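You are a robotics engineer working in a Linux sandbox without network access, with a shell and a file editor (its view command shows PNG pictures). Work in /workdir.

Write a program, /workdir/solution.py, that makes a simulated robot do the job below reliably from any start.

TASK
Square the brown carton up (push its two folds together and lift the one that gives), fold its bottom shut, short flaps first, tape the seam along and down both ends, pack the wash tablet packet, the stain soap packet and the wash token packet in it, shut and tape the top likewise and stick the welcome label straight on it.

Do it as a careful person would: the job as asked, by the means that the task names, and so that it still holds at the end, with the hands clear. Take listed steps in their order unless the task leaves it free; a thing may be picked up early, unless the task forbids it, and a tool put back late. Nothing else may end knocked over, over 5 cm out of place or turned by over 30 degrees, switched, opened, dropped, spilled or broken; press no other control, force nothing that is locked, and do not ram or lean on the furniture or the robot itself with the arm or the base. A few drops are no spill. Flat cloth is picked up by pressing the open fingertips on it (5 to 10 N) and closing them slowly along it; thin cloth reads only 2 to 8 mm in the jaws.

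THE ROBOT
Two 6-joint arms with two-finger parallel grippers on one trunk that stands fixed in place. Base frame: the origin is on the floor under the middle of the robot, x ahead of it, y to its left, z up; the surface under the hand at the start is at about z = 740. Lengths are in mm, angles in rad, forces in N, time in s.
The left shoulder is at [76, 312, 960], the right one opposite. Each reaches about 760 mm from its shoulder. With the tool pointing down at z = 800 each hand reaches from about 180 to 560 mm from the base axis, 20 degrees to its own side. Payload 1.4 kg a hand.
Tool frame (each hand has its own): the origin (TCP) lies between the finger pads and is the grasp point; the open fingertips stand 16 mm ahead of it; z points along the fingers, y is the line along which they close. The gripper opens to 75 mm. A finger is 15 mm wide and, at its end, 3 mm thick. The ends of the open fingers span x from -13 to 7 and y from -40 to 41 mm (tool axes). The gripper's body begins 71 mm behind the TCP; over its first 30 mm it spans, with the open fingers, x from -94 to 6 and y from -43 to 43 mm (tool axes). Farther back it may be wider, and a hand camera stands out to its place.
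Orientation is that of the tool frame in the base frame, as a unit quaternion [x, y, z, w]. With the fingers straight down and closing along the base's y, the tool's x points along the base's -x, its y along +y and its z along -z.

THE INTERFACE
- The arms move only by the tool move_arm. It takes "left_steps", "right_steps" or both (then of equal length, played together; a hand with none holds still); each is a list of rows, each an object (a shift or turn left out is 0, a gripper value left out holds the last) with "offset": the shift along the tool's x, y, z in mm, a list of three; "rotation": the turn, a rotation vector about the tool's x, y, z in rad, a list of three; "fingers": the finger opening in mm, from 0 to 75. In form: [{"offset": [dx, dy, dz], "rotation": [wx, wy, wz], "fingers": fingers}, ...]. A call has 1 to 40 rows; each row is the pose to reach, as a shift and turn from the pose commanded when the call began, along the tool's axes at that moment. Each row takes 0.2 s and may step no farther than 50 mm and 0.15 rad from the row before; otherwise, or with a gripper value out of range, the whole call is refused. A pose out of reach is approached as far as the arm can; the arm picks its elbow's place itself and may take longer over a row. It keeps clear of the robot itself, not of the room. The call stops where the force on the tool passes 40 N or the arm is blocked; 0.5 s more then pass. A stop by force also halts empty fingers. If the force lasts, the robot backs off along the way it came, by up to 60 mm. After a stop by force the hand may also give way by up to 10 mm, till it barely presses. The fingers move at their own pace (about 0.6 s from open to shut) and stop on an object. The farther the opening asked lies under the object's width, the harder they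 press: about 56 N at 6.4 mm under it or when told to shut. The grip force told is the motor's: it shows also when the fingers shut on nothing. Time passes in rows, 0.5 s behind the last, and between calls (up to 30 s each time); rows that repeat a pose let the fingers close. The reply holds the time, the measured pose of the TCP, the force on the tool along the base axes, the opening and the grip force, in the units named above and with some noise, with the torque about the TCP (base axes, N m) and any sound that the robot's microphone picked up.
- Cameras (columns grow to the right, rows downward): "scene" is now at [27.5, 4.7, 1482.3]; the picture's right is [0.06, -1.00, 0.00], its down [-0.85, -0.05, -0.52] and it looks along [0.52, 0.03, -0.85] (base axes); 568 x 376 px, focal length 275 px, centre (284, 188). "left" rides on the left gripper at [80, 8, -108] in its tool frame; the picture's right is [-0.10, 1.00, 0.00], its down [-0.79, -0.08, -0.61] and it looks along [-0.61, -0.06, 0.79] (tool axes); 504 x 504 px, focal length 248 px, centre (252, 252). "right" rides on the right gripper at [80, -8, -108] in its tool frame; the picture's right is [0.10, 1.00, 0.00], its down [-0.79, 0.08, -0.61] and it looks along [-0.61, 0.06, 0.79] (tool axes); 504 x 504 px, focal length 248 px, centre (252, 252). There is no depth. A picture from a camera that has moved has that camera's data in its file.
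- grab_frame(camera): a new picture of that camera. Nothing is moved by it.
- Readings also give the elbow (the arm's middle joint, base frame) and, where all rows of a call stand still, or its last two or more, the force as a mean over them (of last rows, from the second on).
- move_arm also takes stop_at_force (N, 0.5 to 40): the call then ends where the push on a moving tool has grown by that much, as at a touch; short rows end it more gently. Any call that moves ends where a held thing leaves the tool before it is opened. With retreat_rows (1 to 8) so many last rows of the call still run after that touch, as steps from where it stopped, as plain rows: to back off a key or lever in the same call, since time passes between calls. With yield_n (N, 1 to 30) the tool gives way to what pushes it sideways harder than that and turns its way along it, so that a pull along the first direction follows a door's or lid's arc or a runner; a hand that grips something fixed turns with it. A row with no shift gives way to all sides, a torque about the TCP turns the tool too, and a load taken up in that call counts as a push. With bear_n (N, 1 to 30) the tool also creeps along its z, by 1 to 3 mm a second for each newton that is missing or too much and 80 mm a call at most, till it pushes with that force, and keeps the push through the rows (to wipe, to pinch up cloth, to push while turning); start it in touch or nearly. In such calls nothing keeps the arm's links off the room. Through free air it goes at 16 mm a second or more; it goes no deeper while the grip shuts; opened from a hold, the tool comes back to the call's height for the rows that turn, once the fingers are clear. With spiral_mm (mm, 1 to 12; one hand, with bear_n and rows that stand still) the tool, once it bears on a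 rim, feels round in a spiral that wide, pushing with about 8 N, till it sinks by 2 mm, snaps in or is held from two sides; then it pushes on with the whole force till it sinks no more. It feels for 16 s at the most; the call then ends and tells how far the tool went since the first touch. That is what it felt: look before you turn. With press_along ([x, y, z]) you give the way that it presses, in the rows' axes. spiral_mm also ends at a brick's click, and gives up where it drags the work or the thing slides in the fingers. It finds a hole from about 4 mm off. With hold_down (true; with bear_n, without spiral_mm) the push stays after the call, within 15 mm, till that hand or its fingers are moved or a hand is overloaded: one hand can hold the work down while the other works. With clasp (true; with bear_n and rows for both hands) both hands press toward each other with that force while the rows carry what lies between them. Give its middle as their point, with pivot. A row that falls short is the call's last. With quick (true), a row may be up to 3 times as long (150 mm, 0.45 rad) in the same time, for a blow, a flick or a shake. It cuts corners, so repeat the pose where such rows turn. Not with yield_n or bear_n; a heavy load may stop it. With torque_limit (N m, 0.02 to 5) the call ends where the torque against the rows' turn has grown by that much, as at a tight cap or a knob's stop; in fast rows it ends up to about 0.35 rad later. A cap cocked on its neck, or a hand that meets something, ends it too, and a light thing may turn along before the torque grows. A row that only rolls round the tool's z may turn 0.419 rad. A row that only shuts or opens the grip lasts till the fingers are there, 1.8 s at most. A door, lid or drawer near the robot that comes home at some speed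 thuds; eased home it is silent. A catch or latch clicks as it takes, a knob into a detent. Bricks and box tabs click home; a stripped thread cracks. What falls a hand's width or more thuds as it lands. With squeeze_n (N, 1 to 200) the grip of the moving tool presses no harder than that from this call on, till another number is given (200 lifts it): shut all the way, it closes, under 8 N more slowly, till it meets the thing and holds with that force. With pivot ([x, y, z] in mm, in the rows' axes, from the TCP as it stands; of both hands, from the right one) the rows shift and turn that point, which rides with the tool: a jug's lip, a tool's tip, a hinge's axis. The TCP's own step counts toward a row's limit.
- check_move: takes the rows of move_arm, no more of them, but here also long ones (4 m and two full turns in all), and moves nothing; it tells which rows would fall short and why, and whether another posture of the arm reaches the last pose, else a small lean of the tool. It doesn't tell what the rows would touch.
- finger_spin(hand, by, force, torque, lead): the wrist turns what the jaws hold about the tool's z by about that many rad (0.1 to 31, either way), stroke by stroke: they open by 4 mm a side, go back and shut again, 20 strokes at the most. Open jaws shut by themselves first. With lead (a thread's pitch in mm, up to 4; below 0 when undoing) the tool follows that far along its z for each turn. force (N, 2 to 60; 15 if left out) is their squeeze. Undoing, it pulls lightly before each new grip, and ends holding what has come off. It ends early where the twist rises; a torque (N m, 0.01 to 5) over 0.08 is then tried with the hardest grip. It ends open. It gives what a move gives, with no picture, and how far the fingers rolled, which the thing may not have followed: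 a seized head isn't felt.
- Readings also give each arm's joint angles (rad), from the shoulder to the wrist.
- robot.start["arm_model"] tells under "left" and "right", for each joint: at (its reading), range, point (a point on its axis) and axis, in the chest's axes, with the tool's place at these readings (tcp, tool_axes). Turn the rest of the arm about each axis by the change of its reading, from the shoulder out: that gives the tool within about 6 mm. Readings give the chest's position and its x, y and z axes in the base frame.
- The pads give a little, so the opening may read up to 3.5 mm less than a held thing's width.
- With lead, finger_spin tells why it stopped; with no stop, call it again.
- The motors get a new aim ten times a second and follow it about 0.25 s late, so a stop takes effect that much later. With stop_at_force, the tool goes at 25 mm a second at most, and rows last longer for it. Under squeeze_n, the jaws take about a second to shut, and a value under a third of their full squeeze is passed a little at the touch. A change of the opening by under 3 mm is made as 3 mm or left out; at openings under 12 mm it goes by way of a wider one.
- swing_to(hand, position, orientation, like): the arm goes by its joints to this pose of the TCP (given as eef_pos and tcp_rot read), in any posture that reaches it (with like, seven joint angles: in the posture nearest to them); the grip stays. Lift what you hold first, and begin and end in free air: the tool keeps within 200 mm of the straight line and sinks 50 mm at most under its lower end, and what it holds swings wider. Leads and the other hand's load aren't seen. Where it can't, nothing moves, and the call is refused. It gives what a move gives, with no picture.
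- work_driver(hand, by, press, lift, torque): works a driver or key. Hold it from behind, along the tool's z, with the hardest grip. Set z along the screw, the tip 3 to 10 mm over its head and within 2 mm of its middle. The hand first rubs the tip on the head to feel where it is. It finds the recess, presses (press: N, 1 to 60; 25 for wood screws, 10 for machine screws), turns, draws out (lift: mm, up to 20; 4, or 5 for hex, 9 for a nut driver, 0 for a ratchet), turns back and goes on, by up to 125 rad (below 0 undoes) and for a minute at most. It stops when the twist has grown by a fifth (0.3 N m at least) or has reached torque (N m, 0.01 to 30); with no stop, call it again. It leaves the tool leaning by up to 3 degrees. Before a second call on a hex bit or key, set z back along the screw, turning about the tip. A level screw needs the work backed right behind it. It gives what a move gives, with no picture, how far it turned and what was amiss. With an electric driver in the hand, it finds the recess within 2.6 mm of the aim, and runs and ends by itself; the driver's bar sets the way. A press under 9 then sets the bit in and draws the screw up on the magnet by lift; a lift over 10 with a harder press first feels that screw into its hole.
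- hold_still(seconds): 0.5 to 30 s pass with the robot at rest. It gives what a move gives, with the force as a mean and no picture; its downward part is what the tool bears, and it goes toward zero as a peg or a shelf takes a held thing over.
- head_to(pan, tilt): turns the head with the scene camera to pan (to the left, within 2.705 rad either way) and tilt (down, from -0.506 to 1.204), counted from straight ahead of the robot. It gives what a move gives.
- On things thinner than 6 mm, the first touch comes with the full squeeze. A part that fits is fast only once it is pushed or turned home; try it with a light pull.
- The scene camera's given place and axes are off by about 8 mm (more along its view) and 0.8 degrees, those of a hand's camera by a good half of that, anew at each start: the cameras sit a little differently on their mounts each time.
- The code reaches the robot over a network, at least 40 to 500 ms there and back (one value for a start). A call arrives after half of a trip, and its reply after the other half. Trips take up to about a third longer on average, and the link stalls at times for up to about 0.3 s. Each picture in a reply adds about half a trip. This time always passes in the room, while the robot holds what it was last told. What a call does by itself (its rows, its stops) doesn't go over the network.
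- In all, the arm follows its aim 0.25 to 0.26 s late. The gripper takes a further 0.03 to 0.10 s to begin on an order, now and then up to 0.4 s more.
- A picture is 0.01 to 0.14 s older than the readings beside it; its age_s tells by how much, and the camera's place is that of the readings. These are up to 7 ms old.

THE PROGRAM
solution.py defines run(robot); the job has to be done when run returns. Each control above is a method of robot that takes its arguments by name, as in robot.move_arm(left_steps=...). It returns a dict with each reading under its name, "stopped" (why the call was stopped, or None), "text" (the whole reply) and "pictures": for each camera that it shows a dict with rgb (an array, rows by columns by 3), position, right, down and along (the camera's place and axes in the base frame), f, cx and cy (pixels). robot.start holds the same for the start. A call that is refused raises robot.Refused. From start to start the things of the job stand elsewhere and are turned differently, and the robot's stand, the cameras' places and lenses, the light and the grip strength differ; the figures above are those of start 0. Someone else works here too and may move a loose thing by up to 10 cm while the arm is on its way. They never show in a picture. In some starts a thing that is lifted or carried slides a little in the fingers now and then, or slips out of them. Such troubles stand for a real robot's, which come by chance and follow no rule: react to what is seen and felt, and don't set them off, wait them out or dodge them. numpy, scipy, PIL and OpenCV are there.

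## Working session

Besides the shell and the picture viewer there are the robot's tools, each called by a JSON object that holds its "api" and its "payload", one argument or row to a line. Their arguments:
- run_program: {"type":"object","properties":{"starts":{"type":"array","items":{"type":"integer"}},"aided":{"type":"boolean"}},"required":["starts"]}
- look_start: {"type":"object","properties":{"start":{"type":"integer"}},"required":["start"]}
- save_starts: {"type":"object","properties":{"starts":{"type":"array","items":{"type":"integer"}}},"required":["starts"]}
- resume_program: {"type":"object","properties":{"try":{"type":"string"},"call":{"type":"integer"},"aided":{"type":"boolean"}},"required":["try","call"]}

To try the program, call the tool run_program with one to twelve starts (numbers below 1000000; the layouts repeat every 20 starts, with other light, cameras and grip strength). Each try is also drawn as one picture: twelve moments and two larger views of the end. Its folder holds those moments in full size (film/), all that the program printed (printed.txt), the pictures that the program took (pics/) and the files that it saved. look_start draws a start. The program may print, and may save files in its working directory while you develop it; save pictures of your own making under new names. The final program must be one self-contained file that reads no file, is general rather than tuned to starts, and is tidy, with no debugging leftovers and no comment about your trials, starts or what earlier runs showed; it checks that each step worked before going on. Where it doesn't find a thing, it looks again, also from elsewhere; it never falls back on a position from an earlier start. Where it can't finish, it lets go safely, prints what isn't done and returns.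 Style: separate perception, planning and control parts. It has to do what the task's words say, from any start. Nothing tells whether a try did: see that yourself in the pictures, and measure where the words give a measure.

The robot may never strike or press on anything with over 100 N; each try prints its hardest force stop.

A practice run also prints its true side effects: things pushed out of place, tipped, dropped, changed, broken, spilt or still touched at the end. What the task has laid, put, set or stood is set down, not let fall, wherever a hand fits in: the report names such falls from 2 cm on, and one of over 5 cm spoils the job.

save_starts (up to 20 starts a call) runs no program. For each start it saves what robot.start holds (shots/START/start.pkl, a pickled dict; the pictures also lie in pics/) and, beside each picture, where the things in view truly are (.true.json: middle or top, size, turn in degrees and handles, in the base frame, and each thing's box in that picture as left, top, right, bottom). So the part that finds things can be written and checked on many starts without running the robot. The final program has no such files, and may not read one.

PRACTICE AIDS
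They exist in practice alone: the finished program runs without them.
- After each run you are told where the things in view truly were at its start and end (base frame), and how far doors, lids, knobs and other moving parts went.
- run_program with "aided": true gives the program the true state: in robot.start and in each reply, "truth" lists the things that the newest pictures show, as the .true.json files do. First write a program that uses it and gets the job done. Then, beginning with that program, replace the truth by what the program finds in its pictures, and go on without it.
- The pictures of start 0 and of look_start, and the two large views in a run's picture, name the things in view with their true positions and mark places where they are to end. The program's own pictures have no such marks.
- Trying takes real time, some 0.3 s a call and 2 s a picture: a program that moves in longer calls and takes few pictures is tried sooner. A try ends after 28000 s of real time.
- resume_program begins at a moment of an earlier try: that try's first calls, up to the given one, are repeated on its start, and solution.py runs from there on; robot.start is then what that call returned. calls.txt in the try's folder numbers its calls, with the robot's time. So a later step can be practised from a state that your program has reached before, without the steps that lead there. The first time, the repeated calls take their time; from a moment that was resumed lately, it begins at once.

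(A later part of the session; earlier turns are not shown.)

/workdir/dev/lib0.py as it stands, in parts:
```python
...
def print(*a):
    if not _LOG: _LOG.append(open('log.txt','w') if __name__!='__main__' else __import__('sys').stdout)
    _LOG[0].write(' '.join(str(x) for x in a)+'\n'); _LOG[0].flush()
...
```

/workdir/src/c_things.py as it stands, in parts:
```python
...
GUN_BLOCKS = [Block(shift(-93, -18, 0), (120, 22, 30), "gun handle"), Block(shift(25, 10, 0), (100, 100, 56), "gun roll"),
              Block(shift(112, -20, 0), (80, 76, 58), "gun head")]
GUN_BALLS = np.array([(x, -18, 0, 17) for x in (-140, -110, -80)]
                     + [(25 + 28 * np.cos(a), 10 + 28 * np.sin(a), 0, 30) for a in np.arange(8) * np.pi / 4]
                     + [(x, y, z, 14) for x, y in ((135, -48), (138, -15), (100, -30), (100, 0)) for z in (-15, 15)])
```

View /tmp/a.png

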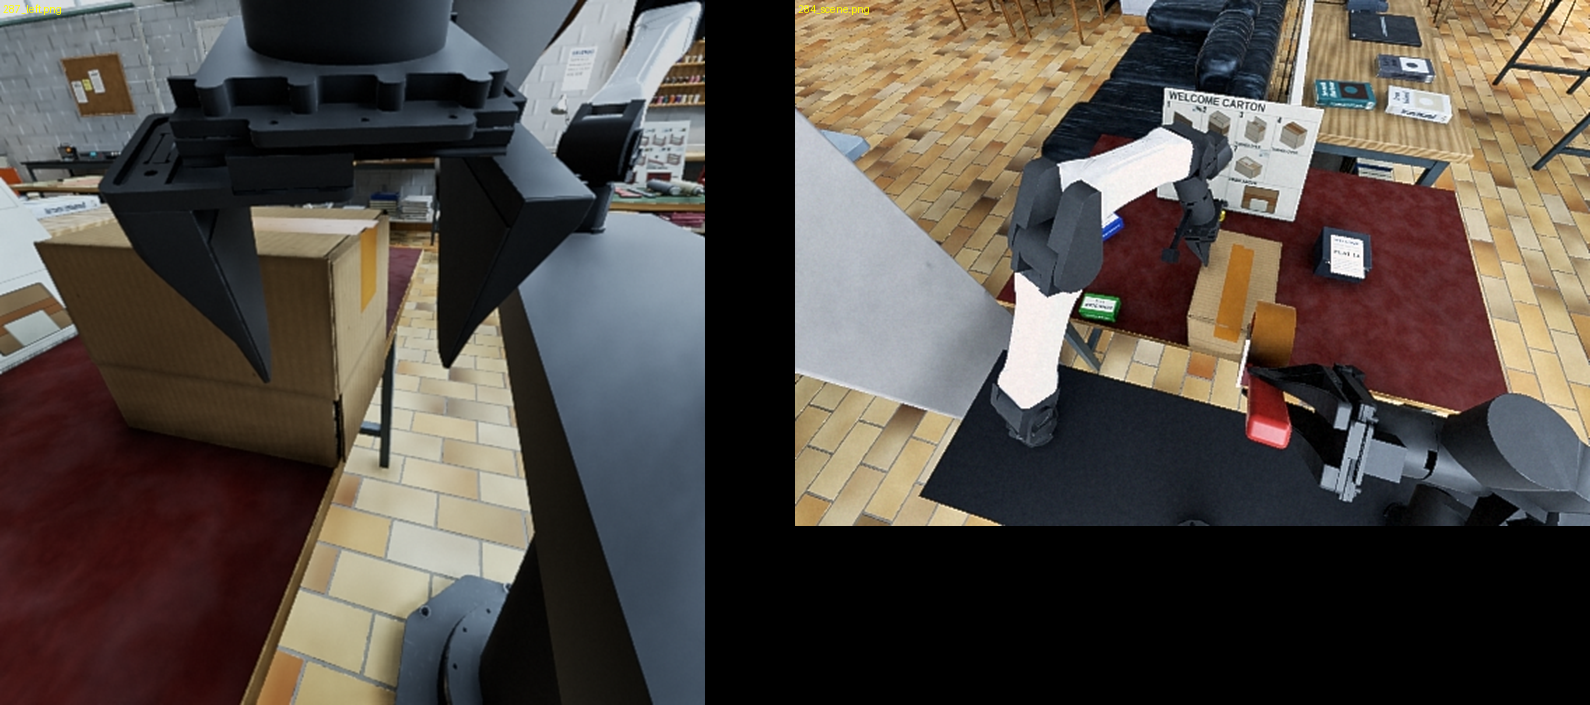

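```bash
cd /workdir; sed -i 's/^GUN_BLOCKS = .*/GUN_BLOCKS = [Block(shift(-93, -18, 0), (120, 22, 30), "gun handle"), Block(shift(25, 10, 0), (100, 100, 56), "gun roll"),/; s/Block(shift(112, -20, 0), (80, 76, 58), "gun head")/Block(shift(110, -32, 0), (78, 60, 58), "gun head")/; s/((135, -48), (138, -15), (100, -30), (100, 0))/((135, -48), (112, -24), (85, -40), (85, -5))/' src/c_things.py; cat dev/lay.py | head -40; ls shots/8 shots/8/pics; cat shots/8/pics/000_left.json; python3 - <<'E'
import json
d=json.load(open('/workdir/shots/8/pics/000_left.true.json'))
print(type(d), d.keys() if isinstance(d,dict) else len(d))
E
python3 - <<'E'
import cv2,numpy as np
I=[cv2.resize(cv2.imread('/workdir/shots/%d/pics/000_scene.png'%i)[60:376,60:540],None,fx=.8,fy=.8,interpolation=cv2.INTER_AREA) for i in range(20)]
for i,a in enumerate(I): cv2.putText(a,str(i),(5,20),0,.7,(0,255,255),2)
cv2.imwrite('/tmp/a.png',np.vstack([np.hstack(I[i:i+4]) for i in range(0,20,4)]))
E
```

```text
import json,glob,pickle,numpy as np,cv2
def truth(i):
    T={}
    for f in glob.glob(f'/workdir/shots/{i}/pics/*.true.json'):
        for t in json.load(open(f))['things']: T[t['name']]=t
    return T
if __name__=='__main__':
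  tiles=[]
  for i in range(20):
    s=pickle.load(open(f'/workdir/shots/{i}/start.pkl','rb')); P=s['pictures']['scene']
    k=4.; W,H=int(1500/k),int(900/k)
    Y,X=np.meshgrid(750-np.arange(W)*k,1000-np.arange(H)*k)
    D=np.dstack([X,Y,X*0+742])-P['position']; z=D@P['along']
    u=(D@P['right'])/z*P['f']+P['cx']; v=(D@P['down'])/z*P['f']+P['cy']
    im=cv2.remap(np.ascontiguousarray(P['rgb'][...,::-1]),u.astype('f4'),v.astype('f4'),cv2.INTER_LINEAR)
    px=lambda p:(int((750-p[1])/k),int((1000-p[0])/k))
    for n,t in truth(i).items():
        if 'size' not in t or 'centre' not in t: continue
        a=np.radians(t['yaw']); ex=np.array([np.cos(a),np.sin(a)]); ey=np.array([-ex[1],ex[0]]); c=np.array(t['centre'][:2]); sx,sy=t['size'][:2]
        if n=='brown carton': c=c+75*ex; sx,sy=370,250
        cv2.polylines(im,[np.array([px(c+ex*sx/2*a+ey*sy/2*b) for a,b in[(1,1),(1,-1),(-1,-1),(-1,1)]])],True,(0,255,255),1)
    cv2.drawMarker(im,px([400,0]),(0,255,0),0,10); cv2.putText(im,str(i),(5,20),0,0.7,(255,0,255),2)
    tiles.append(im)
  cv2.imwrite('/tmp/a.png',np.vstack([np.hstack(tiles[r*4:r*4+4]) for r in range(5)]))
shots/8:
pics
start.pkl

shots/8/pics:
000_left.json
000_left.png
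000_left.true.json
000_right.json
000_right.png
000_right.true.json
000_scene.json
000_scene.png
000_scene.true.json
{"position": [279.6, 315.4, 1061.0], "right": [0.1043, 0.9946, -0.0044], "down": [0.7825, -0.0793, 0.6176], "along": [0.6138, -0.0679, -0.7864], "f": 248.2, "cx": 252.0, "cy": 252.0, "age_s": 0.026}<class 'dict'> dict_keys(['time_s', 'things'])
```

View /tmp/a.png

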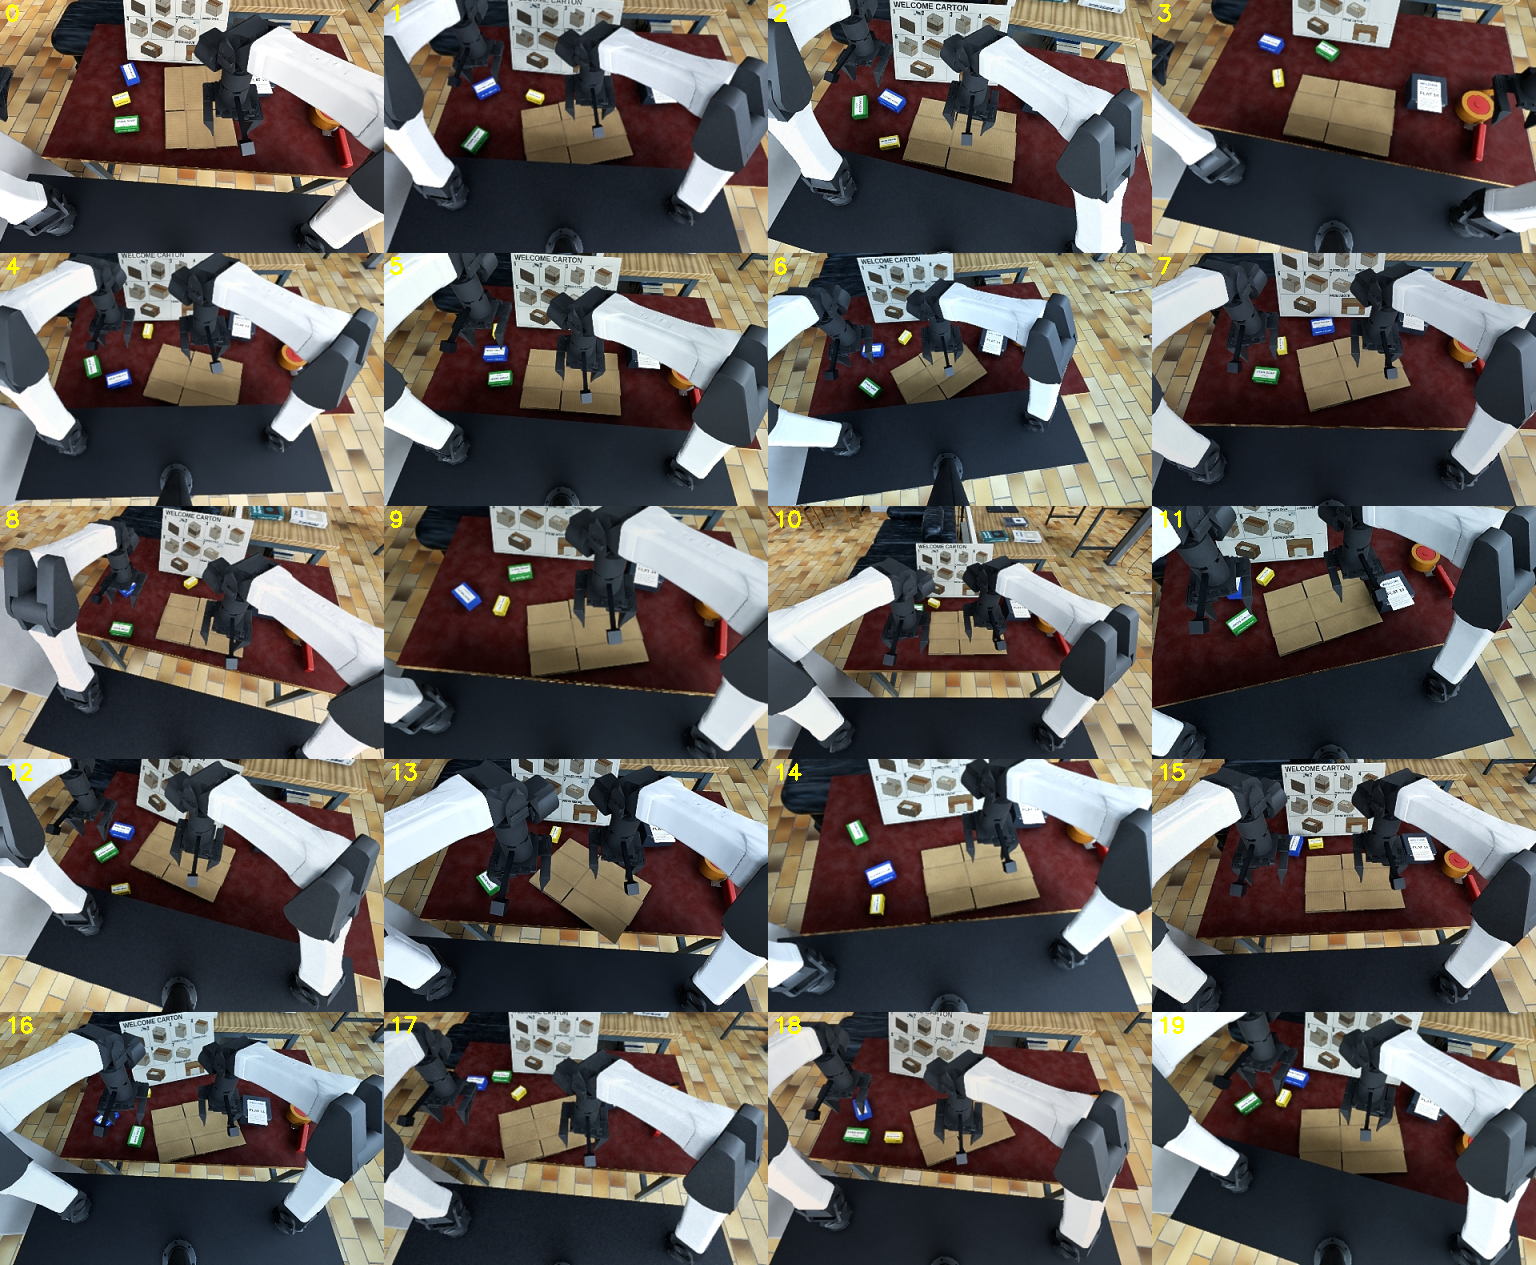

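```bash
cd /workdir; ls; ls src dev; wc -l src/*.py dev/*.py; cat src/a_geometry.py src/b_arm.py
```

```text
__pycache__
dev
pics
runs
shots
solution.py
src
start0
dev:
crop.py
dbg.py
e1.py
e2.py
e3.py
e4.py
e5.py
e6.py
e7.py
e8.py
fitk.py
kin0.py
last.sh
lay.py
lib0.py
lib1.py
mk.sh
mont.py
q.py
r.sh
t.py
x1.py
x2.py
x3.py
x4.py
x5.py
x6.py
y0.py

src:
a_geometry.py
b_arm.py
c_things.py
e_planning.py
f_control.py
  136 src/a_geometry.py
  109 src/b_arm.py
   38 src/c_things.py
  121 src/e_planning.py
  154 src/f_control.py
    7 dev/crop.py
   99 dev/dbg.py
   25 dev/e1.py
   33 dev/e2.py
   33 dev/e3.py
   30 dev/e4.py
   29 dev/e5.py
    5 dev/e6.py
   22 dev/e7.py
   24 dev/e8.py
   12 dev/fitk.py
   16 dev/kin0.py
   24 dev/lay.py
   75 dev/lib0.py
  142 dev/lib1.py
   13 dev/mont.py
    7 dev/q.py
   15 dev/t.py
   23 dev/x1.py
   35 dev/x2.py
   24 dev/x3.py
   39 dev/x4.py
   51 dev/x5.py
  101 dev/x6.py
   86 dev/y0.py
 1528 total
"""Make up a flat carton, pack three packets in it, tape it shut and label it.

The file has four parts: models (geometry, arms, things), perception, planning and control, and the job itself.
Lengths are in mm, forces in N; poses are 4 x 4 matrices in the base frame unless said otherwise.
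"""
import itertools

import cv2
import numpy as np
from scipy import ndimage, optimize
from scipy.spatial.transform import Rotation

# ======================================================================================================================
# Models: geometry
# ======================================================================================================================

EX, EY, EZ = np.eye(3)
DEG = np.pi / 180


class Trouble(Exception):
    """A step could not be done."""


def unit(v):
    v = np.asarray(v, float)
    return v / np.linalg.norm(v, axis=-1, keepdims=True)


def wrap(angle, period=2 * np.pi):
    return (angle + period / 2) % period - period / 2


def shift(x, y=None, z=None):
    """Pose that only shifts; takes one vector (or an array of them) or three numbers."""
    p = np.asarray(x, float) if y is None else np.stack(np.broadcast_arrays(x, y, z), -1)
    T = np.tile(np.eye(4), p.shape[:-1] + (1, 1))
    T[..., :3, 3] = p
    return T


def turn(axis, angle):
    """Pose that only turns, about an axis through the origin; the angle may be an array."""
    v = np.asarray(axis, float) * np.asarray(angle, float)[..., None]
    T = np.tile(np.eye(4), v.shape[:-1] + (1, 1))
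    T[..., :3, :3] = Rotation.from_rotvec(v.reshape(-1, 3)).as_matrix().reshape(v.shape + (3,))
    return T


def frame(origin, z, x):
    """Pose with its z along z and its x as near to x as it can be."""
    z = unit(z)
    x = unit(x - z * np.sum(x * z, -1, keepdims=True))
    origin, x, z = np.broadcast_arrays(np.asarray(origin, float), x, z)
    T = shift(origin)
    T[..., :3, :3] = np.stack([x, np.cross(z, x), z], -1)
    return T


def flat_pose(x, y, z, yaw):
    return shift(x, y, z) @ turn(EZ, yaw)


def inv(T):
    return np.linalg.inv(T)


def place(T):
    return T[..., :3, 3]


def yaw_of(T):
    return np.arctan2(T[..., 1, 0], T[..., 0, 0])


def moved_to(T, p):
    return shift(np.asarray(p, float) - place(T)) @ T


def carry(T, points):
    """Points given in the frame T, in the frame that T is given in."""
    points = np.asarray(points, float)
    if points.ndim == 1:
        return T[..., :3, :3] @ points + place(T)
    return points @ np.swapaxes(T[..., :3, :3], -1, -2) + T[..., None, :3, 3]


def rotvec(T):
    R = T[..., :3, :3]
    return Rotation.from_matrix(R.reshape(-1, 3, 3)).as_rotvec().reshape(R.shape[:-1])


def blend(A, B, u):
    """The poses at the fractions u of the straight way from A to B."""
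    u = np.asarray(u, float)
    T = A @ turn(rotvec(inv(A) @ B), u)
    return moved_to(T, place(A) + u[..., None] * (place(B) - place(A)))


def gap_between(A, B):
    """Distance and angle between two poses."""
    return np.linalg.norm(place(A) - place(B), axis=-1), np.linalg.norm(rotvec(inv(A) @ B), axis=-1)


class Block:
    """A box-shaped solid with its middle at a pose."""

    def __init__(self, pose, size, name=""):
        self.pose, self.half, self.name = pose, np.asarray(size, float) / 2, name

    def carried(self, T):
        return Block(T @ self.pose, 2 * self.half, self.name)

    def grown(self, by):
        return Block(self.pose, 2 * (self.half + by), self.name)

    def distance(self, points):
        d = np.abs((points - place(self.pose)) @ self.pose[:3, :3]) - self.half
        return np.linalg.norm(np.maximum(d, 0), axis=-1) + np.minimum(d.max(-1), 0)

    def corners(self):
        return carry(self.pose, np.array(list(itertools.product((-1, 1), repeat=3))) * self.half)

    def balls(self, spacing=25):
        """Rows of x, y, z, radius that sample the surface."""
        lines = [np.linspace(-h, h, int(2 * h / spacing) + 2) for h in self.half]
        p = np.stack(np.meshgrid(*lines), -1).reshape(-1, 3)
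        p = p[(np.abs(p) > self.half - 1e-6).any(1)]
        return np.c_[carry(self.pose, p), np.zeros(len(p))]


def carry_balls(T, balls):
    p = carry(T, balls[:, :3])
    return np.concatenate([p, np.broadcast_to(balls[:, 3:], p.shape[:-1] + (1,))], -1)


# ======================================================================================================================
# Models: the arms
# ======================================================================================================================

HANDS = ("left", "right")
SIDE = {"left": 1, "right": -1}
OTHER = {"left": "right", "right": "left"}
DOWN = turn(EY, np.pi)
TIP = shift(0, 0, 16)                       # the fingertips in the tool frame
WRIST = np.array([-44, 0, -166.3])          # where the last two axes meet, in the tool frame
CAMERA_AT = {"left": np.array([80, 8, -108.0]), "right": np.array([80, -8, -108.0])}
UPPER_ARM, FOREARM, FOREARM_BEND, WRIST_LINK = 264.0, np.hypot(245, 60), np.arctan2(60, 245), 74.0
JOINT_LOW = np.array([-2.583, -1.536, 0.035, -1.536, 0.035, -2.059])
JOINT_HIGH = np.array([3.019, 2.059, 3.054, 1.536, 3.107, 2.059])
JOINT_STIFFNESS = np.array([80, 80, 80, 10, 10, 10]) * 1000.0      # N mm / rad


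def arm_base(hand):
    return np.array([60, 300 * SIDE[hand], 960.0])


def link_poses(hand, q):
    """Frames at the six joints and at the TCP."""
    s, q = SIDE[hand], np.moveaxis(np.asarray(q, float), -1, 0)
    steps = [shift(arm_base(hand)) @ turn(EZ, -s * q[0]), shift(20, 0, 0) @ turn(EY, q[1]),
             shift(0, 0, UPPER_ARM) @ turn(EY, q[2] - np.pi / 2), shift(245, 0, 60) @ turn(EY, q[3] - np.pi / 2),
             shift(0, 0, -WRIST_LINK) @ turn(EX, s * (q[4] - np.pi / 2)), turn(EZ, s * q[5]), DOWN @ shift(-WRIST)]
    return list(itertools.accumulate(steps, np.matmul))


def tool_pose(hand, q):
    return link_poses(hand, q)[-1]


def joints_for(hand, T):
    """Joint angles for tool poses; NaN where the arm is too short."""
    w = carry(T, WRIST) - arm_base(hand)
    azimuth = np.arctan2(w[..., 1], w[..., 0])
    R = turn(EZ, -azimuth) @ T @ DOWN
    sway = np.arcsin(np.clip(-R[..., 1, 2], -1, 1))
    pitch, roll = np.arctan2(R[..., 0, 2], R[..., 2, 2]), np.arctan2(R[..., 1, 0], R[..., 1, 1])
    out = np.hypot(w[..., 0], w[..., 1]) - 20 + WRIST_LINK * np.sin(pitch)
    up = w[..., 2] + WRIST_LINK * np.cos(pitch)
    c = (out ** 2 + up ** 2 - UPPER_ARM ** 2 - FOREARM ** 2) / (2 * UPPER_ARM * FOREARM)
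    bend = np.arccos(np.where(np.abs(c) <= 1, c, np.nan))
    shoulder = np.arctan2(out, up) - np.arctan2(FOREARM * np.sin(bend), UPPER_ARM + FOREARM * np.cos(bend))
    elbow, s = bend + FOREARM_BEND, SIDE[hand]
    return np.stack([-s * azimuth, shoulder, elbow, wrap(pitch + np.pi - shoulder - elbow),
                     s * sway + np.pi / 2, s * roll], -1)


def joint_margin(q):
    """How far (rad) a posture is from the joints' stops and from the stretched elbow; negative if beyond."""
    m = np.minimum((q - JOINT_LOW).min(-1), (JOINT_HIGH - q).min(-1))
    return np.nan_to_num(np.minimum(m, (q[..., 2] - FOREARM_BEND - 0.25) / 2), nan=-3)


def reach_margin(hand, T):
    return joint_margin(joints_for(hand, T))


def joint_axes(hand, q):
    """For each joint, its axis and a point on it."""
    s, links = SIDE[hand], link_poses(hand, q)
    axes = [-s * EZ, EY, EY, EY, s * EX, s * EZ]
    return (np.stack([L[..., :3, :3] @ a for L, a in zip(links, axes)], -2),
            np.stack([place(L) for L in links[:6]], -2))


def pressing(hand, T, force, at=place(TIP)):
    """The command under which the soft arm rests at T while its tool point `at` exerts the force."""
    q = joints_for(hand, T)
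    if np.isnan(q).any():
        raise Trouble("the work is out of the %s hand's reach" % hand)
    axes, points = joint_axes(hand, q)
    torque = np.sum(axes * np.cross(carry(T, at)[..., None, :] - points, np.asarray(force, float)[..., None, :]), -1)
    return tool_pose(hand, q + torque / JOINT_STIFFNESS)


def finger_balls(opening):
    """Points on the two wedge-shaped fingers, in the tool frame."""
    level, back, thick = [-45, -42, -32, -27, -20, -5, 16], [-98, -98, -68, -58, -45, -28, -7], [36, 34, 28, 25, 20, 10, 3]
    rows = []
    for z in (16, 8, 0, -8, -17, -26, -34, -42):
        x0, t = np.interp(z, level, back), np.interp(z, level, thick)
        for x in np.linspace(x0, 7, int((7 - x0) / 20) + 2):
            rows += [(x, s * (opening / 2 + y), z, 0) for s in (-1, 1) for y in ((0, t) if opening > 8 else (t,))]
    return np.array(rows)


def hand_balls(hand, opening=0):
    """The whole hand (fingers, rack, motor, camera) as rows of x, y, z, radius in the tool frame."""
    half = 31 + 0.375 * opening
    rack = [(x, y, -58, 16) for x in np.linspace(-82, -9, 4) for y in np.linspace(-half, half, 5)]
    body = [(x, y, -86, 16) for x in (-78, -44, -10) for y in (-26, 0, 26)]
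    motor = [(-44, 0, z, 31) for z in np.linspace(-100, -170, 4)]
    camera = [(x, 8 * SIDE[hand], z, r) for x, z, r in ((84, -120, 22), (56, -112, 14), (32, -104, 14), (10, -100, 14))]
    return np.r_[finger_balls(opening), rack + body + motor + camera]


def arm_balls(hand, q, tool_balls):
    """Hand, wrist and forearm in a posture, as balls in the base frame."""
    links = link_poses(hand, q)
    forearm = np.array([(x, 0, 60 * min(1, x / 70), 36) for x in (0, 60, 120, 180, 245)])
    wrist = np.array([(0, 0, 0, 42), (35, 0, -40, 34), (50, 0, -74, 33), (78, 0, -74, 33)], float)
    return np.concatenate([carry_balls(links[6], tool_balls), carry_balls(links[3], wrist),
                           carry_balls(links[2], forearm)], -2)
```

```bash
cd /workdir; cat src/c_things.py src/e_planning.py src/f_control.py
```

```text
# ======================================================================================================================
# Models: the things of the job
# ======================================================================================================================

TABLE = 740.0
LONG, SHORT, BOARD, FLAP = 220.0, 150.0, 3.0, 75.0          # the carton's walls and flaps
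LONG_HINGE, SHORT_HINGE = 50.7, 46.7                        # the flaps' creases, from the middle of the walls
ON_FLAPS, ON_BOTTOM = LONG_HINGE + FLAP + 0.7, LONG_HINGE + 2.0     # height of the middle of a standing carton


def carton_blocks(pose, corner=np.pi / 2, upper=(0, 0), lower=(0, 0)):
    """Walls and flaps of the carton, whose frame has x along the seam and z along the tube.

    `corner` is the angle between its walls; `upper` and `lower` tell how far the (long, short) flaps are folded in.
    """
    c, s = SHORT / 2 * np.cos(corner), SHORT / 2 * np.sin(corner)
    folds = np.array([[-LONG / 2 - c, s, 0], [LONG / 2 - c, s, 0], [LONG / 2 + c, -s, 0], [-LONG / 2 + c, -s, 0]])
    blocks = []
    for i in range(4):
        a, b = folds[i], folds[(i + 1) % 4]
        length, hinge = np.linalg.norm(b - a), (LONG_HINGE, SHORT_HINGE)[i % 2]
        wall = pose @ frame((a + b) / 2, EZ, b - a) @ shift(0, BOARD / 2, 0)
        blocks.append(Block(wall, (length, BOARD, 2 * hinge), "carton wall %d" % i))
        for up, angles, end in ((1, upper, "upper"), (-1, lower, "lower")):
            flap = wall @ shift(0, 0, up * hinge) @ turn(EX, up * angles[i % 2]) @ shift(0, 0, up * (FLAP / 2 + 0.7))
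            blocks.append(Block(flap, (length - 6, BOARD, FLAP), "carton %s %s flap" % (end, ("long", "short")[i % 2])))
    return blocks


# The tape gun's frame lies at the middle of its outline: x toward the head, y toward the side of the roll.
ROLLER, ROLLER_RADIUS = np.array([135, -48, 0.0]), 14.0
GUN_BLOCKS = [Block(shift(-93, -18, 0), (120, 22, 30), "gun handle"), Block(shift(25, 10, 0), (100, 100, 56), "gun roll"),
              Block(shift(110, -32, 0), (78, 60, 58), "gun head")]
GUN_BALLS = np.array([(x, -18, 0, 17) for x in (-140, -110, -80)]
                     + [(25 + 28 * np.cos(a), 10 + 28 * np.sin(a), 0, 30) for a in np.arange(8) * np.pi / 4]
                     + [(x, y, z, 14) for x, y in ((135, -48), (112, -24), (85, -40), (85, -5)) for z in (-15, 15)])


# ======================================================================================================================
# Planning
# ======================================================================================================================

ROBOT_BLOCKS = [Block(shift(0, 0, 880), (290, 900, 40), "robot")] + [
    Block(shift(60, y, 950), (120, 120, 140), "robot") for y in (-300, 300)]
TABLE_BLOCK = Block(shift(700, 0, TABLE - 50), (1100, 2000, 100), "table")


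class Scene:
    """What the arms must keep off: lists of blocks by the name of the thing."""

    def __init__(self):
        self.things = {"table": [TABLE_BLOCK], "robot": ROBOT_BLOCKS}

    def blocks(self, without=()):
        return [b for name, blocks in self.things.items() if name not in without for b in blocks]


def clearance(balls, blocks, other=None):
    """Least distance from each set of balls to the blocks and to the other balls."""
    least = np.full(balls.shape[:-2], 200.0)
    low, high = balls[..., :3].reshape(-1, 3).min(0) - 100, balls[..., :3].reshape(-1, 3).max(0) + 100
    for block in blocks:
        corners = block.corners()
        if (corners.max(0) > low).all() and (corners.min(0) < high).all():
            least = np.minimum(least, (block.distance(balls[..., :3]) - balls[..., 3]).min(-1))
    if other is not None:
        least = np.minimum(least, ball_gap(balls, other))
    return least


def ball_gap(a, b):
    p, q = a[..., :3], b[..., :3]
    d2 = (p ** 2).sum(-1)[..., :, None] + (q ** 2).sum(-1)[..., None, :] - 2 * p @ np.swapaxes(q, -1, -2)
    return (np.sqrt(np.maximum(d2, 0)) - a[..., :, None, 3] - b[..., None, :, 3]).min((-1, -2))


def orientations(axis, cone, step=10 * DEG, rolls=24):
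    """Tool orientations whose z lies within a cone round an axis, and the angle of each from that axis."""
    base = frame(np.zeros(3), axis, EX if abs(unit(axis)[0]) < 0.9 else EY)
    found, tilts = [], []
    for tilt in np.arange(0, cone + 1e-6, step):
        for way in np.linspace(0, 2 * np.pi, max(1, int(2 * np.pi * np.sin(tilt) / step)), endpoint=False):
            found.append(base @ turn((np.cos(way), np.sin(way), 0), tilt) @ turn(EZ, np.arange(rolls) * 2 * np.pi / rolls))
            tilts += [tilt] * rolls
    return np.concatenate(found), np.array(tilts)


def choose(hand, paths, cost, tool_balls, blocks, other=None, room=15.0, keep=1):
    """Of candidate paths (candidates x poses), the one that is cheap, well within reach and clear of the blocks.

    Returns its index, its joint margin and its clearance; with keep > 1, a list of the best.
    """
    q = joints_for(hand, paths)
    margin = joint_margin(q).min(1)
    if q.shape[1] > 1:
        margin[np.nan_to_num(np.abs(np.diff(q, axis=1))).max((1, 2)) > 1.6] = -3
    bound = np.where(margin > 0.02, np.minimum(margin / 0.35, 1) - cost, -np.inf)
    order = np.argsort(-bound)[:np.isfinite(bound).sum()]
    scored = []
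    for i in range(0, len(order), 32):
        batch = order[i:i + 32]
        if len(scored) >= keep and scored[keep - 1][0] >= bound[batch[0]]:
            break
        gap = clearance(arm_balls(hand, q[batch], tool_balls), blocks, other).min(1)
        score = bound[batch] - 2 * np.maximum(0, 1 - gap / room) ** 2 - 3 * (gap < 0)
        scored = sorted(scored + list(zip(score, batch, margin[batch], gap)), reverse=True)[:keep]
    if not scored:
        raise Trouble("the %s hand has no posture for the step" % hand)
    return scored[0][1:] if keep == 1 else [s[1:] for s in scored]


def route(hand, start, goal, tool_balls, blocks, other, room=22.0):
    """Postures from start to goal between which straight joint moves keep clear."""
    ends = arm_balls(hand, np.array([start, goal]), tool_balls)
    end_gaps = clearance(ends, blocks, other)
    least_bend = min(FOREARM_BEND + 0.55, start[2], goal[2]) - 0.01

    def free(a, b):
        q = np.linspace(a, b, int(np.abs(b - a).max() / 0.035) + 2)
        balls = arm_balls(hand, q, tool_balls)
        away = np.linalg.norm(balls[:, None, :, :3] - ends[..., :3], axis=-1).max(-1)
        need = np.minimum(room, (np.minimum(end_gaps, room) - 3 + 0.12 * away).min(1))
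        return (clearance(balls, blocks, other) >= need).all() and (q[:, 2] > least_bend).all()

    def shortened(way):
        kept, i = [way[0]], 0
        while i < len(way) - 1:
            i = next(j for j in range(len(way) - 1, i, -1) if j == i + 1 or free(way[i], way[j]))
            kept.append(way[i])
        return kept

    def escapes(q):
        T = tool_pose(hand, q)
        tries = [shift(0, 0, up) @ T @ shift(0, 0, -back) for up, back in
                 ((60, 0), (0, 50), (60, 50), (130, 0), (130, 70), (220, 60), (0, 120))]
        return [e for e in joints_for(hand, np.array(tries)) if joint_margin(e) > 0.02 and free(q, e)]

    if free(start, goal):
        return [start, goal]
    trees = [[[q]] + [[q, e] for e in escapes(q)] for q in (start, goal)]
    for a, b in sorted(itertools.product(*trees), key=lambda ab: np.abs(np.diff(ab[0] + ab[1][::-1], axis=0)).sum()):
        if free(a[-1], b[-1]):
            return shortened(a + b[::-1])
    rng = np.random.default_rng(0)
    for n in range(500):
        grow, meet = trees[n % 2], trees[1 - n % 2]
        aim = np.clip(start + (goal - start) * rng.random() + rng.normal(size=6) * (0.25 + n / 800) - [0, 0.15, 0.1, 0, 0, 0],
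                      JOINT_LOW + 0.1, JOINT_HIGH - 0.1)
        near = min(grow, key=lambda way: np.linalg.norm(way[-1] - aim))
        aim = near[-1] + (aim - near[-1]) * min(1, 0.6 / np.linalg.norm(aim - near[-1]))
        if free(near[-1], aim):
            grow.append(near + [aim])
            far = min(meet, key=lambda way: np.linalg.norm(way[-1] - aim))
            if free(aim, far[-1]):
                way = grow[-1] + far[::-1]
                return shortened(way[::-1] if n % 2 else way)
    raise Trouble("the %s arm finds no free way" % hand)


# ======================================================================================================================
# Control
# ======================================================================================================================


class Arms:
    """Moves the two arms and keeps track of what they have been told."""

    def __init__(self, robot, scene):
        self.robot, self.scene, self.reply = robot, scene, robot.start
        self.aim = {hand: self.pose(hand) for hand in HANDS}
        self.load = {hand: np.zeros((0, 4)) for hand in HANDS}      # what each hand holds, as balls in its tool frame
        self.halted = None
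        self.unsure = set()                                         # hands whose last command is known only roughly

    def pose(self, hand):
        T = shift(self.reply[hand + "_eef_pos"])
        T[:3, :3] = Rotation.from_quat(self.reply[hand + "_tcp_rot"]).as_matrix()
        return T

    def tip(self, hand):
        return place(self.pose(hand) @ TIP)

    def joints(self, hand):
        return np.delete(self.reply[hand + "_joint angles"], 2)

    def width(self, hand):
        return self.reply[hand + "_width"]

    def tool_balls(self, hand, opening=None):
        return np.r_[hand_balls(hand, self.width(hand) if opening is None else opening), self.load[hand]]

    def balls(self, hand):
        return arm_balls(hand, self.joints(hand), self.tool_balls(hand))

    def picture(self, camera):
        return self.robot.grab_frame(camera=camera)["pictures"][camera]

    def play(self, rows, fingers=None, **options):
        """Send rows of poses ({hand: poses}, of equal length). False if the robot halted on the way.

        `fingers` gives for a hand an opening, or a first and a last one.
        """
        count = len(next(iter(rows.values())))
        for first in range(0, count, 40):
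            steps = {}
            for hand, poses in rows.items():
                relative = inv(self.aim[hand]) @ poses[first:first + 40]
                steps[hand + "_steps"] = [dict(offset=p.tolist(), rotation=w.tolist())
                                          for p, w in zip(place(relative), rotvec(relative))]
                if fingers and hand in fingers:
                    ramp = np.linspace(*np.broadcast_to(fingers[hand], 2), count + 1)[1 + first:]
                    for row, opening in zip(steps[hand + "_steps"], ramp):
                        row["fingers"] = float(opening)
            strain = {hand: np.nan_to_num(joints_for(hand, self.aim[hand]) - self.joints(hand)) for hand in rows}
            self.reply = self.robot.move_arm(**steps, **options)
            self.halted = self.reply["stopped"] or next((key for key in self.reply if "out of reach" in key), None)
            if self.reply["stopped"]:
                self.aim.update({hand: self.pose(hand) for hand in rows})
            elif self.halted:
                self.aim.update({hand: tool_pose(hand, self.joints(hand) + strain[hand]) for hand in rows})
                self.unsure |= set(rows)
            if self.halted:
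                return False
            self.aim.update({hand: poses[first:first + 40][-1] for hand, poses in rows.items()})
        return True

    def follow(self, paths, step=20.0, spin=0.1, fingers=None, rest=0, **options):
        """Go straight from pose to pose ({hand: pose or poses}), the hands in step with each other."""
        paths = {hand: np.r_[self.aim[hand][None], np.reshape(path, (-1, 4, 4))] for hand, path in paths.items()}
        gaps = [gap_between(path[:-1], path[1:]) for path in paths.values()]
        time = np.r_[0, np.cumsum(np.max([np.maximum(d / step, a / spin) for d, a in gaps], 0) + 1e-6)]
        corners = np.r_[0, np.flatnonzero(np.diff(time) > 1) + 1, np.flatnonzero(np.diff(time) > 1), len(time) - 1]
        corners = np.unique(corners)
        ticks = np.concatenate([np.linspace(time[a], time[b], int(np.ceil(time[b] - time[a])) + 1)[1:]
                                for a, b in zip(corners, corners[1:])] + [[time[-1]] * rest])
        at = np.interp(ticks, time, np.arange(len(time)))
        leg = np.minimum(at.astype(int), len(time) - 2)
        rows = {hand: np.array([blend(path[i], path[i + 1], u) for i, u in zip(leg, at - leg)])
                for hand, path in paths.items()}
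        return self.play(rows, fingers, **options)

    def grip(self, hand, opening, **options):
        self.play({hand: self.aim[hand][None]}, {hand: opening}, **options)
        return self.width(hand)

    def restate(self, hand):
        """Tell a hand in free air its pose outright, if a call that fell short has left its command in doubt."""
        if hand in self.unsure:
            q = np.clip(np.nan_to_num(joints_for(hand, self.aim[hand]), nan=self.joints(hand)), JOINT_LOW + 0.05, JOINT_HIGH - 0.05)
            q[2] = max(q[2], FOREARM_BEND + 0.3)
            self.aim[hand] = tool_pose(hand, q)
            self.reply = self.robot.swing_to(hand=hand, position=place(self.aim[hand]).tolist(), like=np.insert(q, 2, 0).tolist(),
                                             orientation=Rotation.from_matrix(self.aim[hand][:3, :3]).as_quat().tolist())
            self.unsure.discard(hand)

    def travel(self, hand, goal, opening=None, without=(), step=40.0):
        """Bring a hand to a pose through free air, round whatever is in the way."""
        q = joints_for(hand, goal)
        if joint_margin(q) < -0.02:
            raise Trouble("a place is out of the %s hand's reach" % hand)
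        balls = self.tool_balls(hand)
        if opening is not None:
            balls = np.r_[balls, finger_balls(opening)]
        fingers = None if opening is None else {hand: opening}
        for room in (22, 35, 50):
            self.restate(hand)
            way = route(hand, self.joints(hand), q, balls, self.scene.blocks(without), self.balls(OTHER[hand]), room)
            postures = [np.linspace(a, b, int(np.abs(b - a).max() / 0.05) + 2)[1:] for a, b in zip(way, way[1:])]
            if self.follow({hand: tool_pose(hand, np.concatenate(postures))}, step, 0.14 * step / 40, fingers):
                return
        raise Trouble("the %s arm was stopped on its way: %s" % (hand, self.halted))

    def corrected(self, hand, goal, gain=1.0):
        """The command that should bring a hand to a pose under the load that it bears now."""
        q = joints_for(hand, self.aim[hand]) + gain * (joints_for(hand, goal) - self.joints(hand))
        if np.isnan(q).any():
            raise Trouble("the work is out of the %s hand's reach" % hand)
        return tool_pose(hand, np.clip(q, JOINT_LOW + 0.01, JOINT_HIGH - 0.01))

    def lag(self, hand):
        return np.linalg.norm(place(self.aim[hand] @ TIP) - self.tip(hand))

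    def settle(self, goals, within=1.5):
        """Take up the sag and friction of the joints, so that the hands read the given poses."""
        for _ in range(3):
            if all(np.linalg.norm(place(T @ TIP) - self.tip(hand)) < within for hand, T in goals.items()):
                break
            self.follow({hand: self.corrected(hand, T) for hand, T in goals.items()})

    def trace(self, paths, hold=None, stride=12.0, limit=75.0, point=place(TIP), watch=None):
        """Make the hands keep to their paths against a load, each step starting from where they have truly got.

        Hands in `hold` are kept at a pose meanwhile. Returns the way that is left when the load stops them.
        """
        dense = {hand: np.concatenate([blend(a, b, np.linspace(0, 1, 20)) for a, b in zip(path, path[1:])])
                 for hand, path in paths.items()}
        spots = {hand: carry(path, point) for hand, path in dense.items()}
        way = np.r_[0, np.cumsum(np.max([np.linalg.norm(np.diff(p, axis=0), axis=1) for p in spots.values()], 0))]
        done = 0.0
        for _ in range(int(way[-1] / stride) * 2 + 8):
            window = np.flatnonzero((way >= done - stride) & (way <= done + 3 * stride))
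            done = min(way[window[np.linalg.norm(p[window] - carry(self.pose(hand), point), axis=1).argmin()]]
                       for hand, p in spots.items())
            if done > way[-1] - 3 or max(self.lag(hand) for hand in paths) > limit:
                break
            ahead = np.searchsorted(way, min(done + stride, way[-1]) - 1e-6)
            goals = {hand: path[ahead] for hand, path in dense.items()} | (hold or {})
            self.follow({hand: self.corrected(hand, T) for hand, T in goals.items()}, step=7)
            if watch:
                watch()
        return way[-1] - done
```

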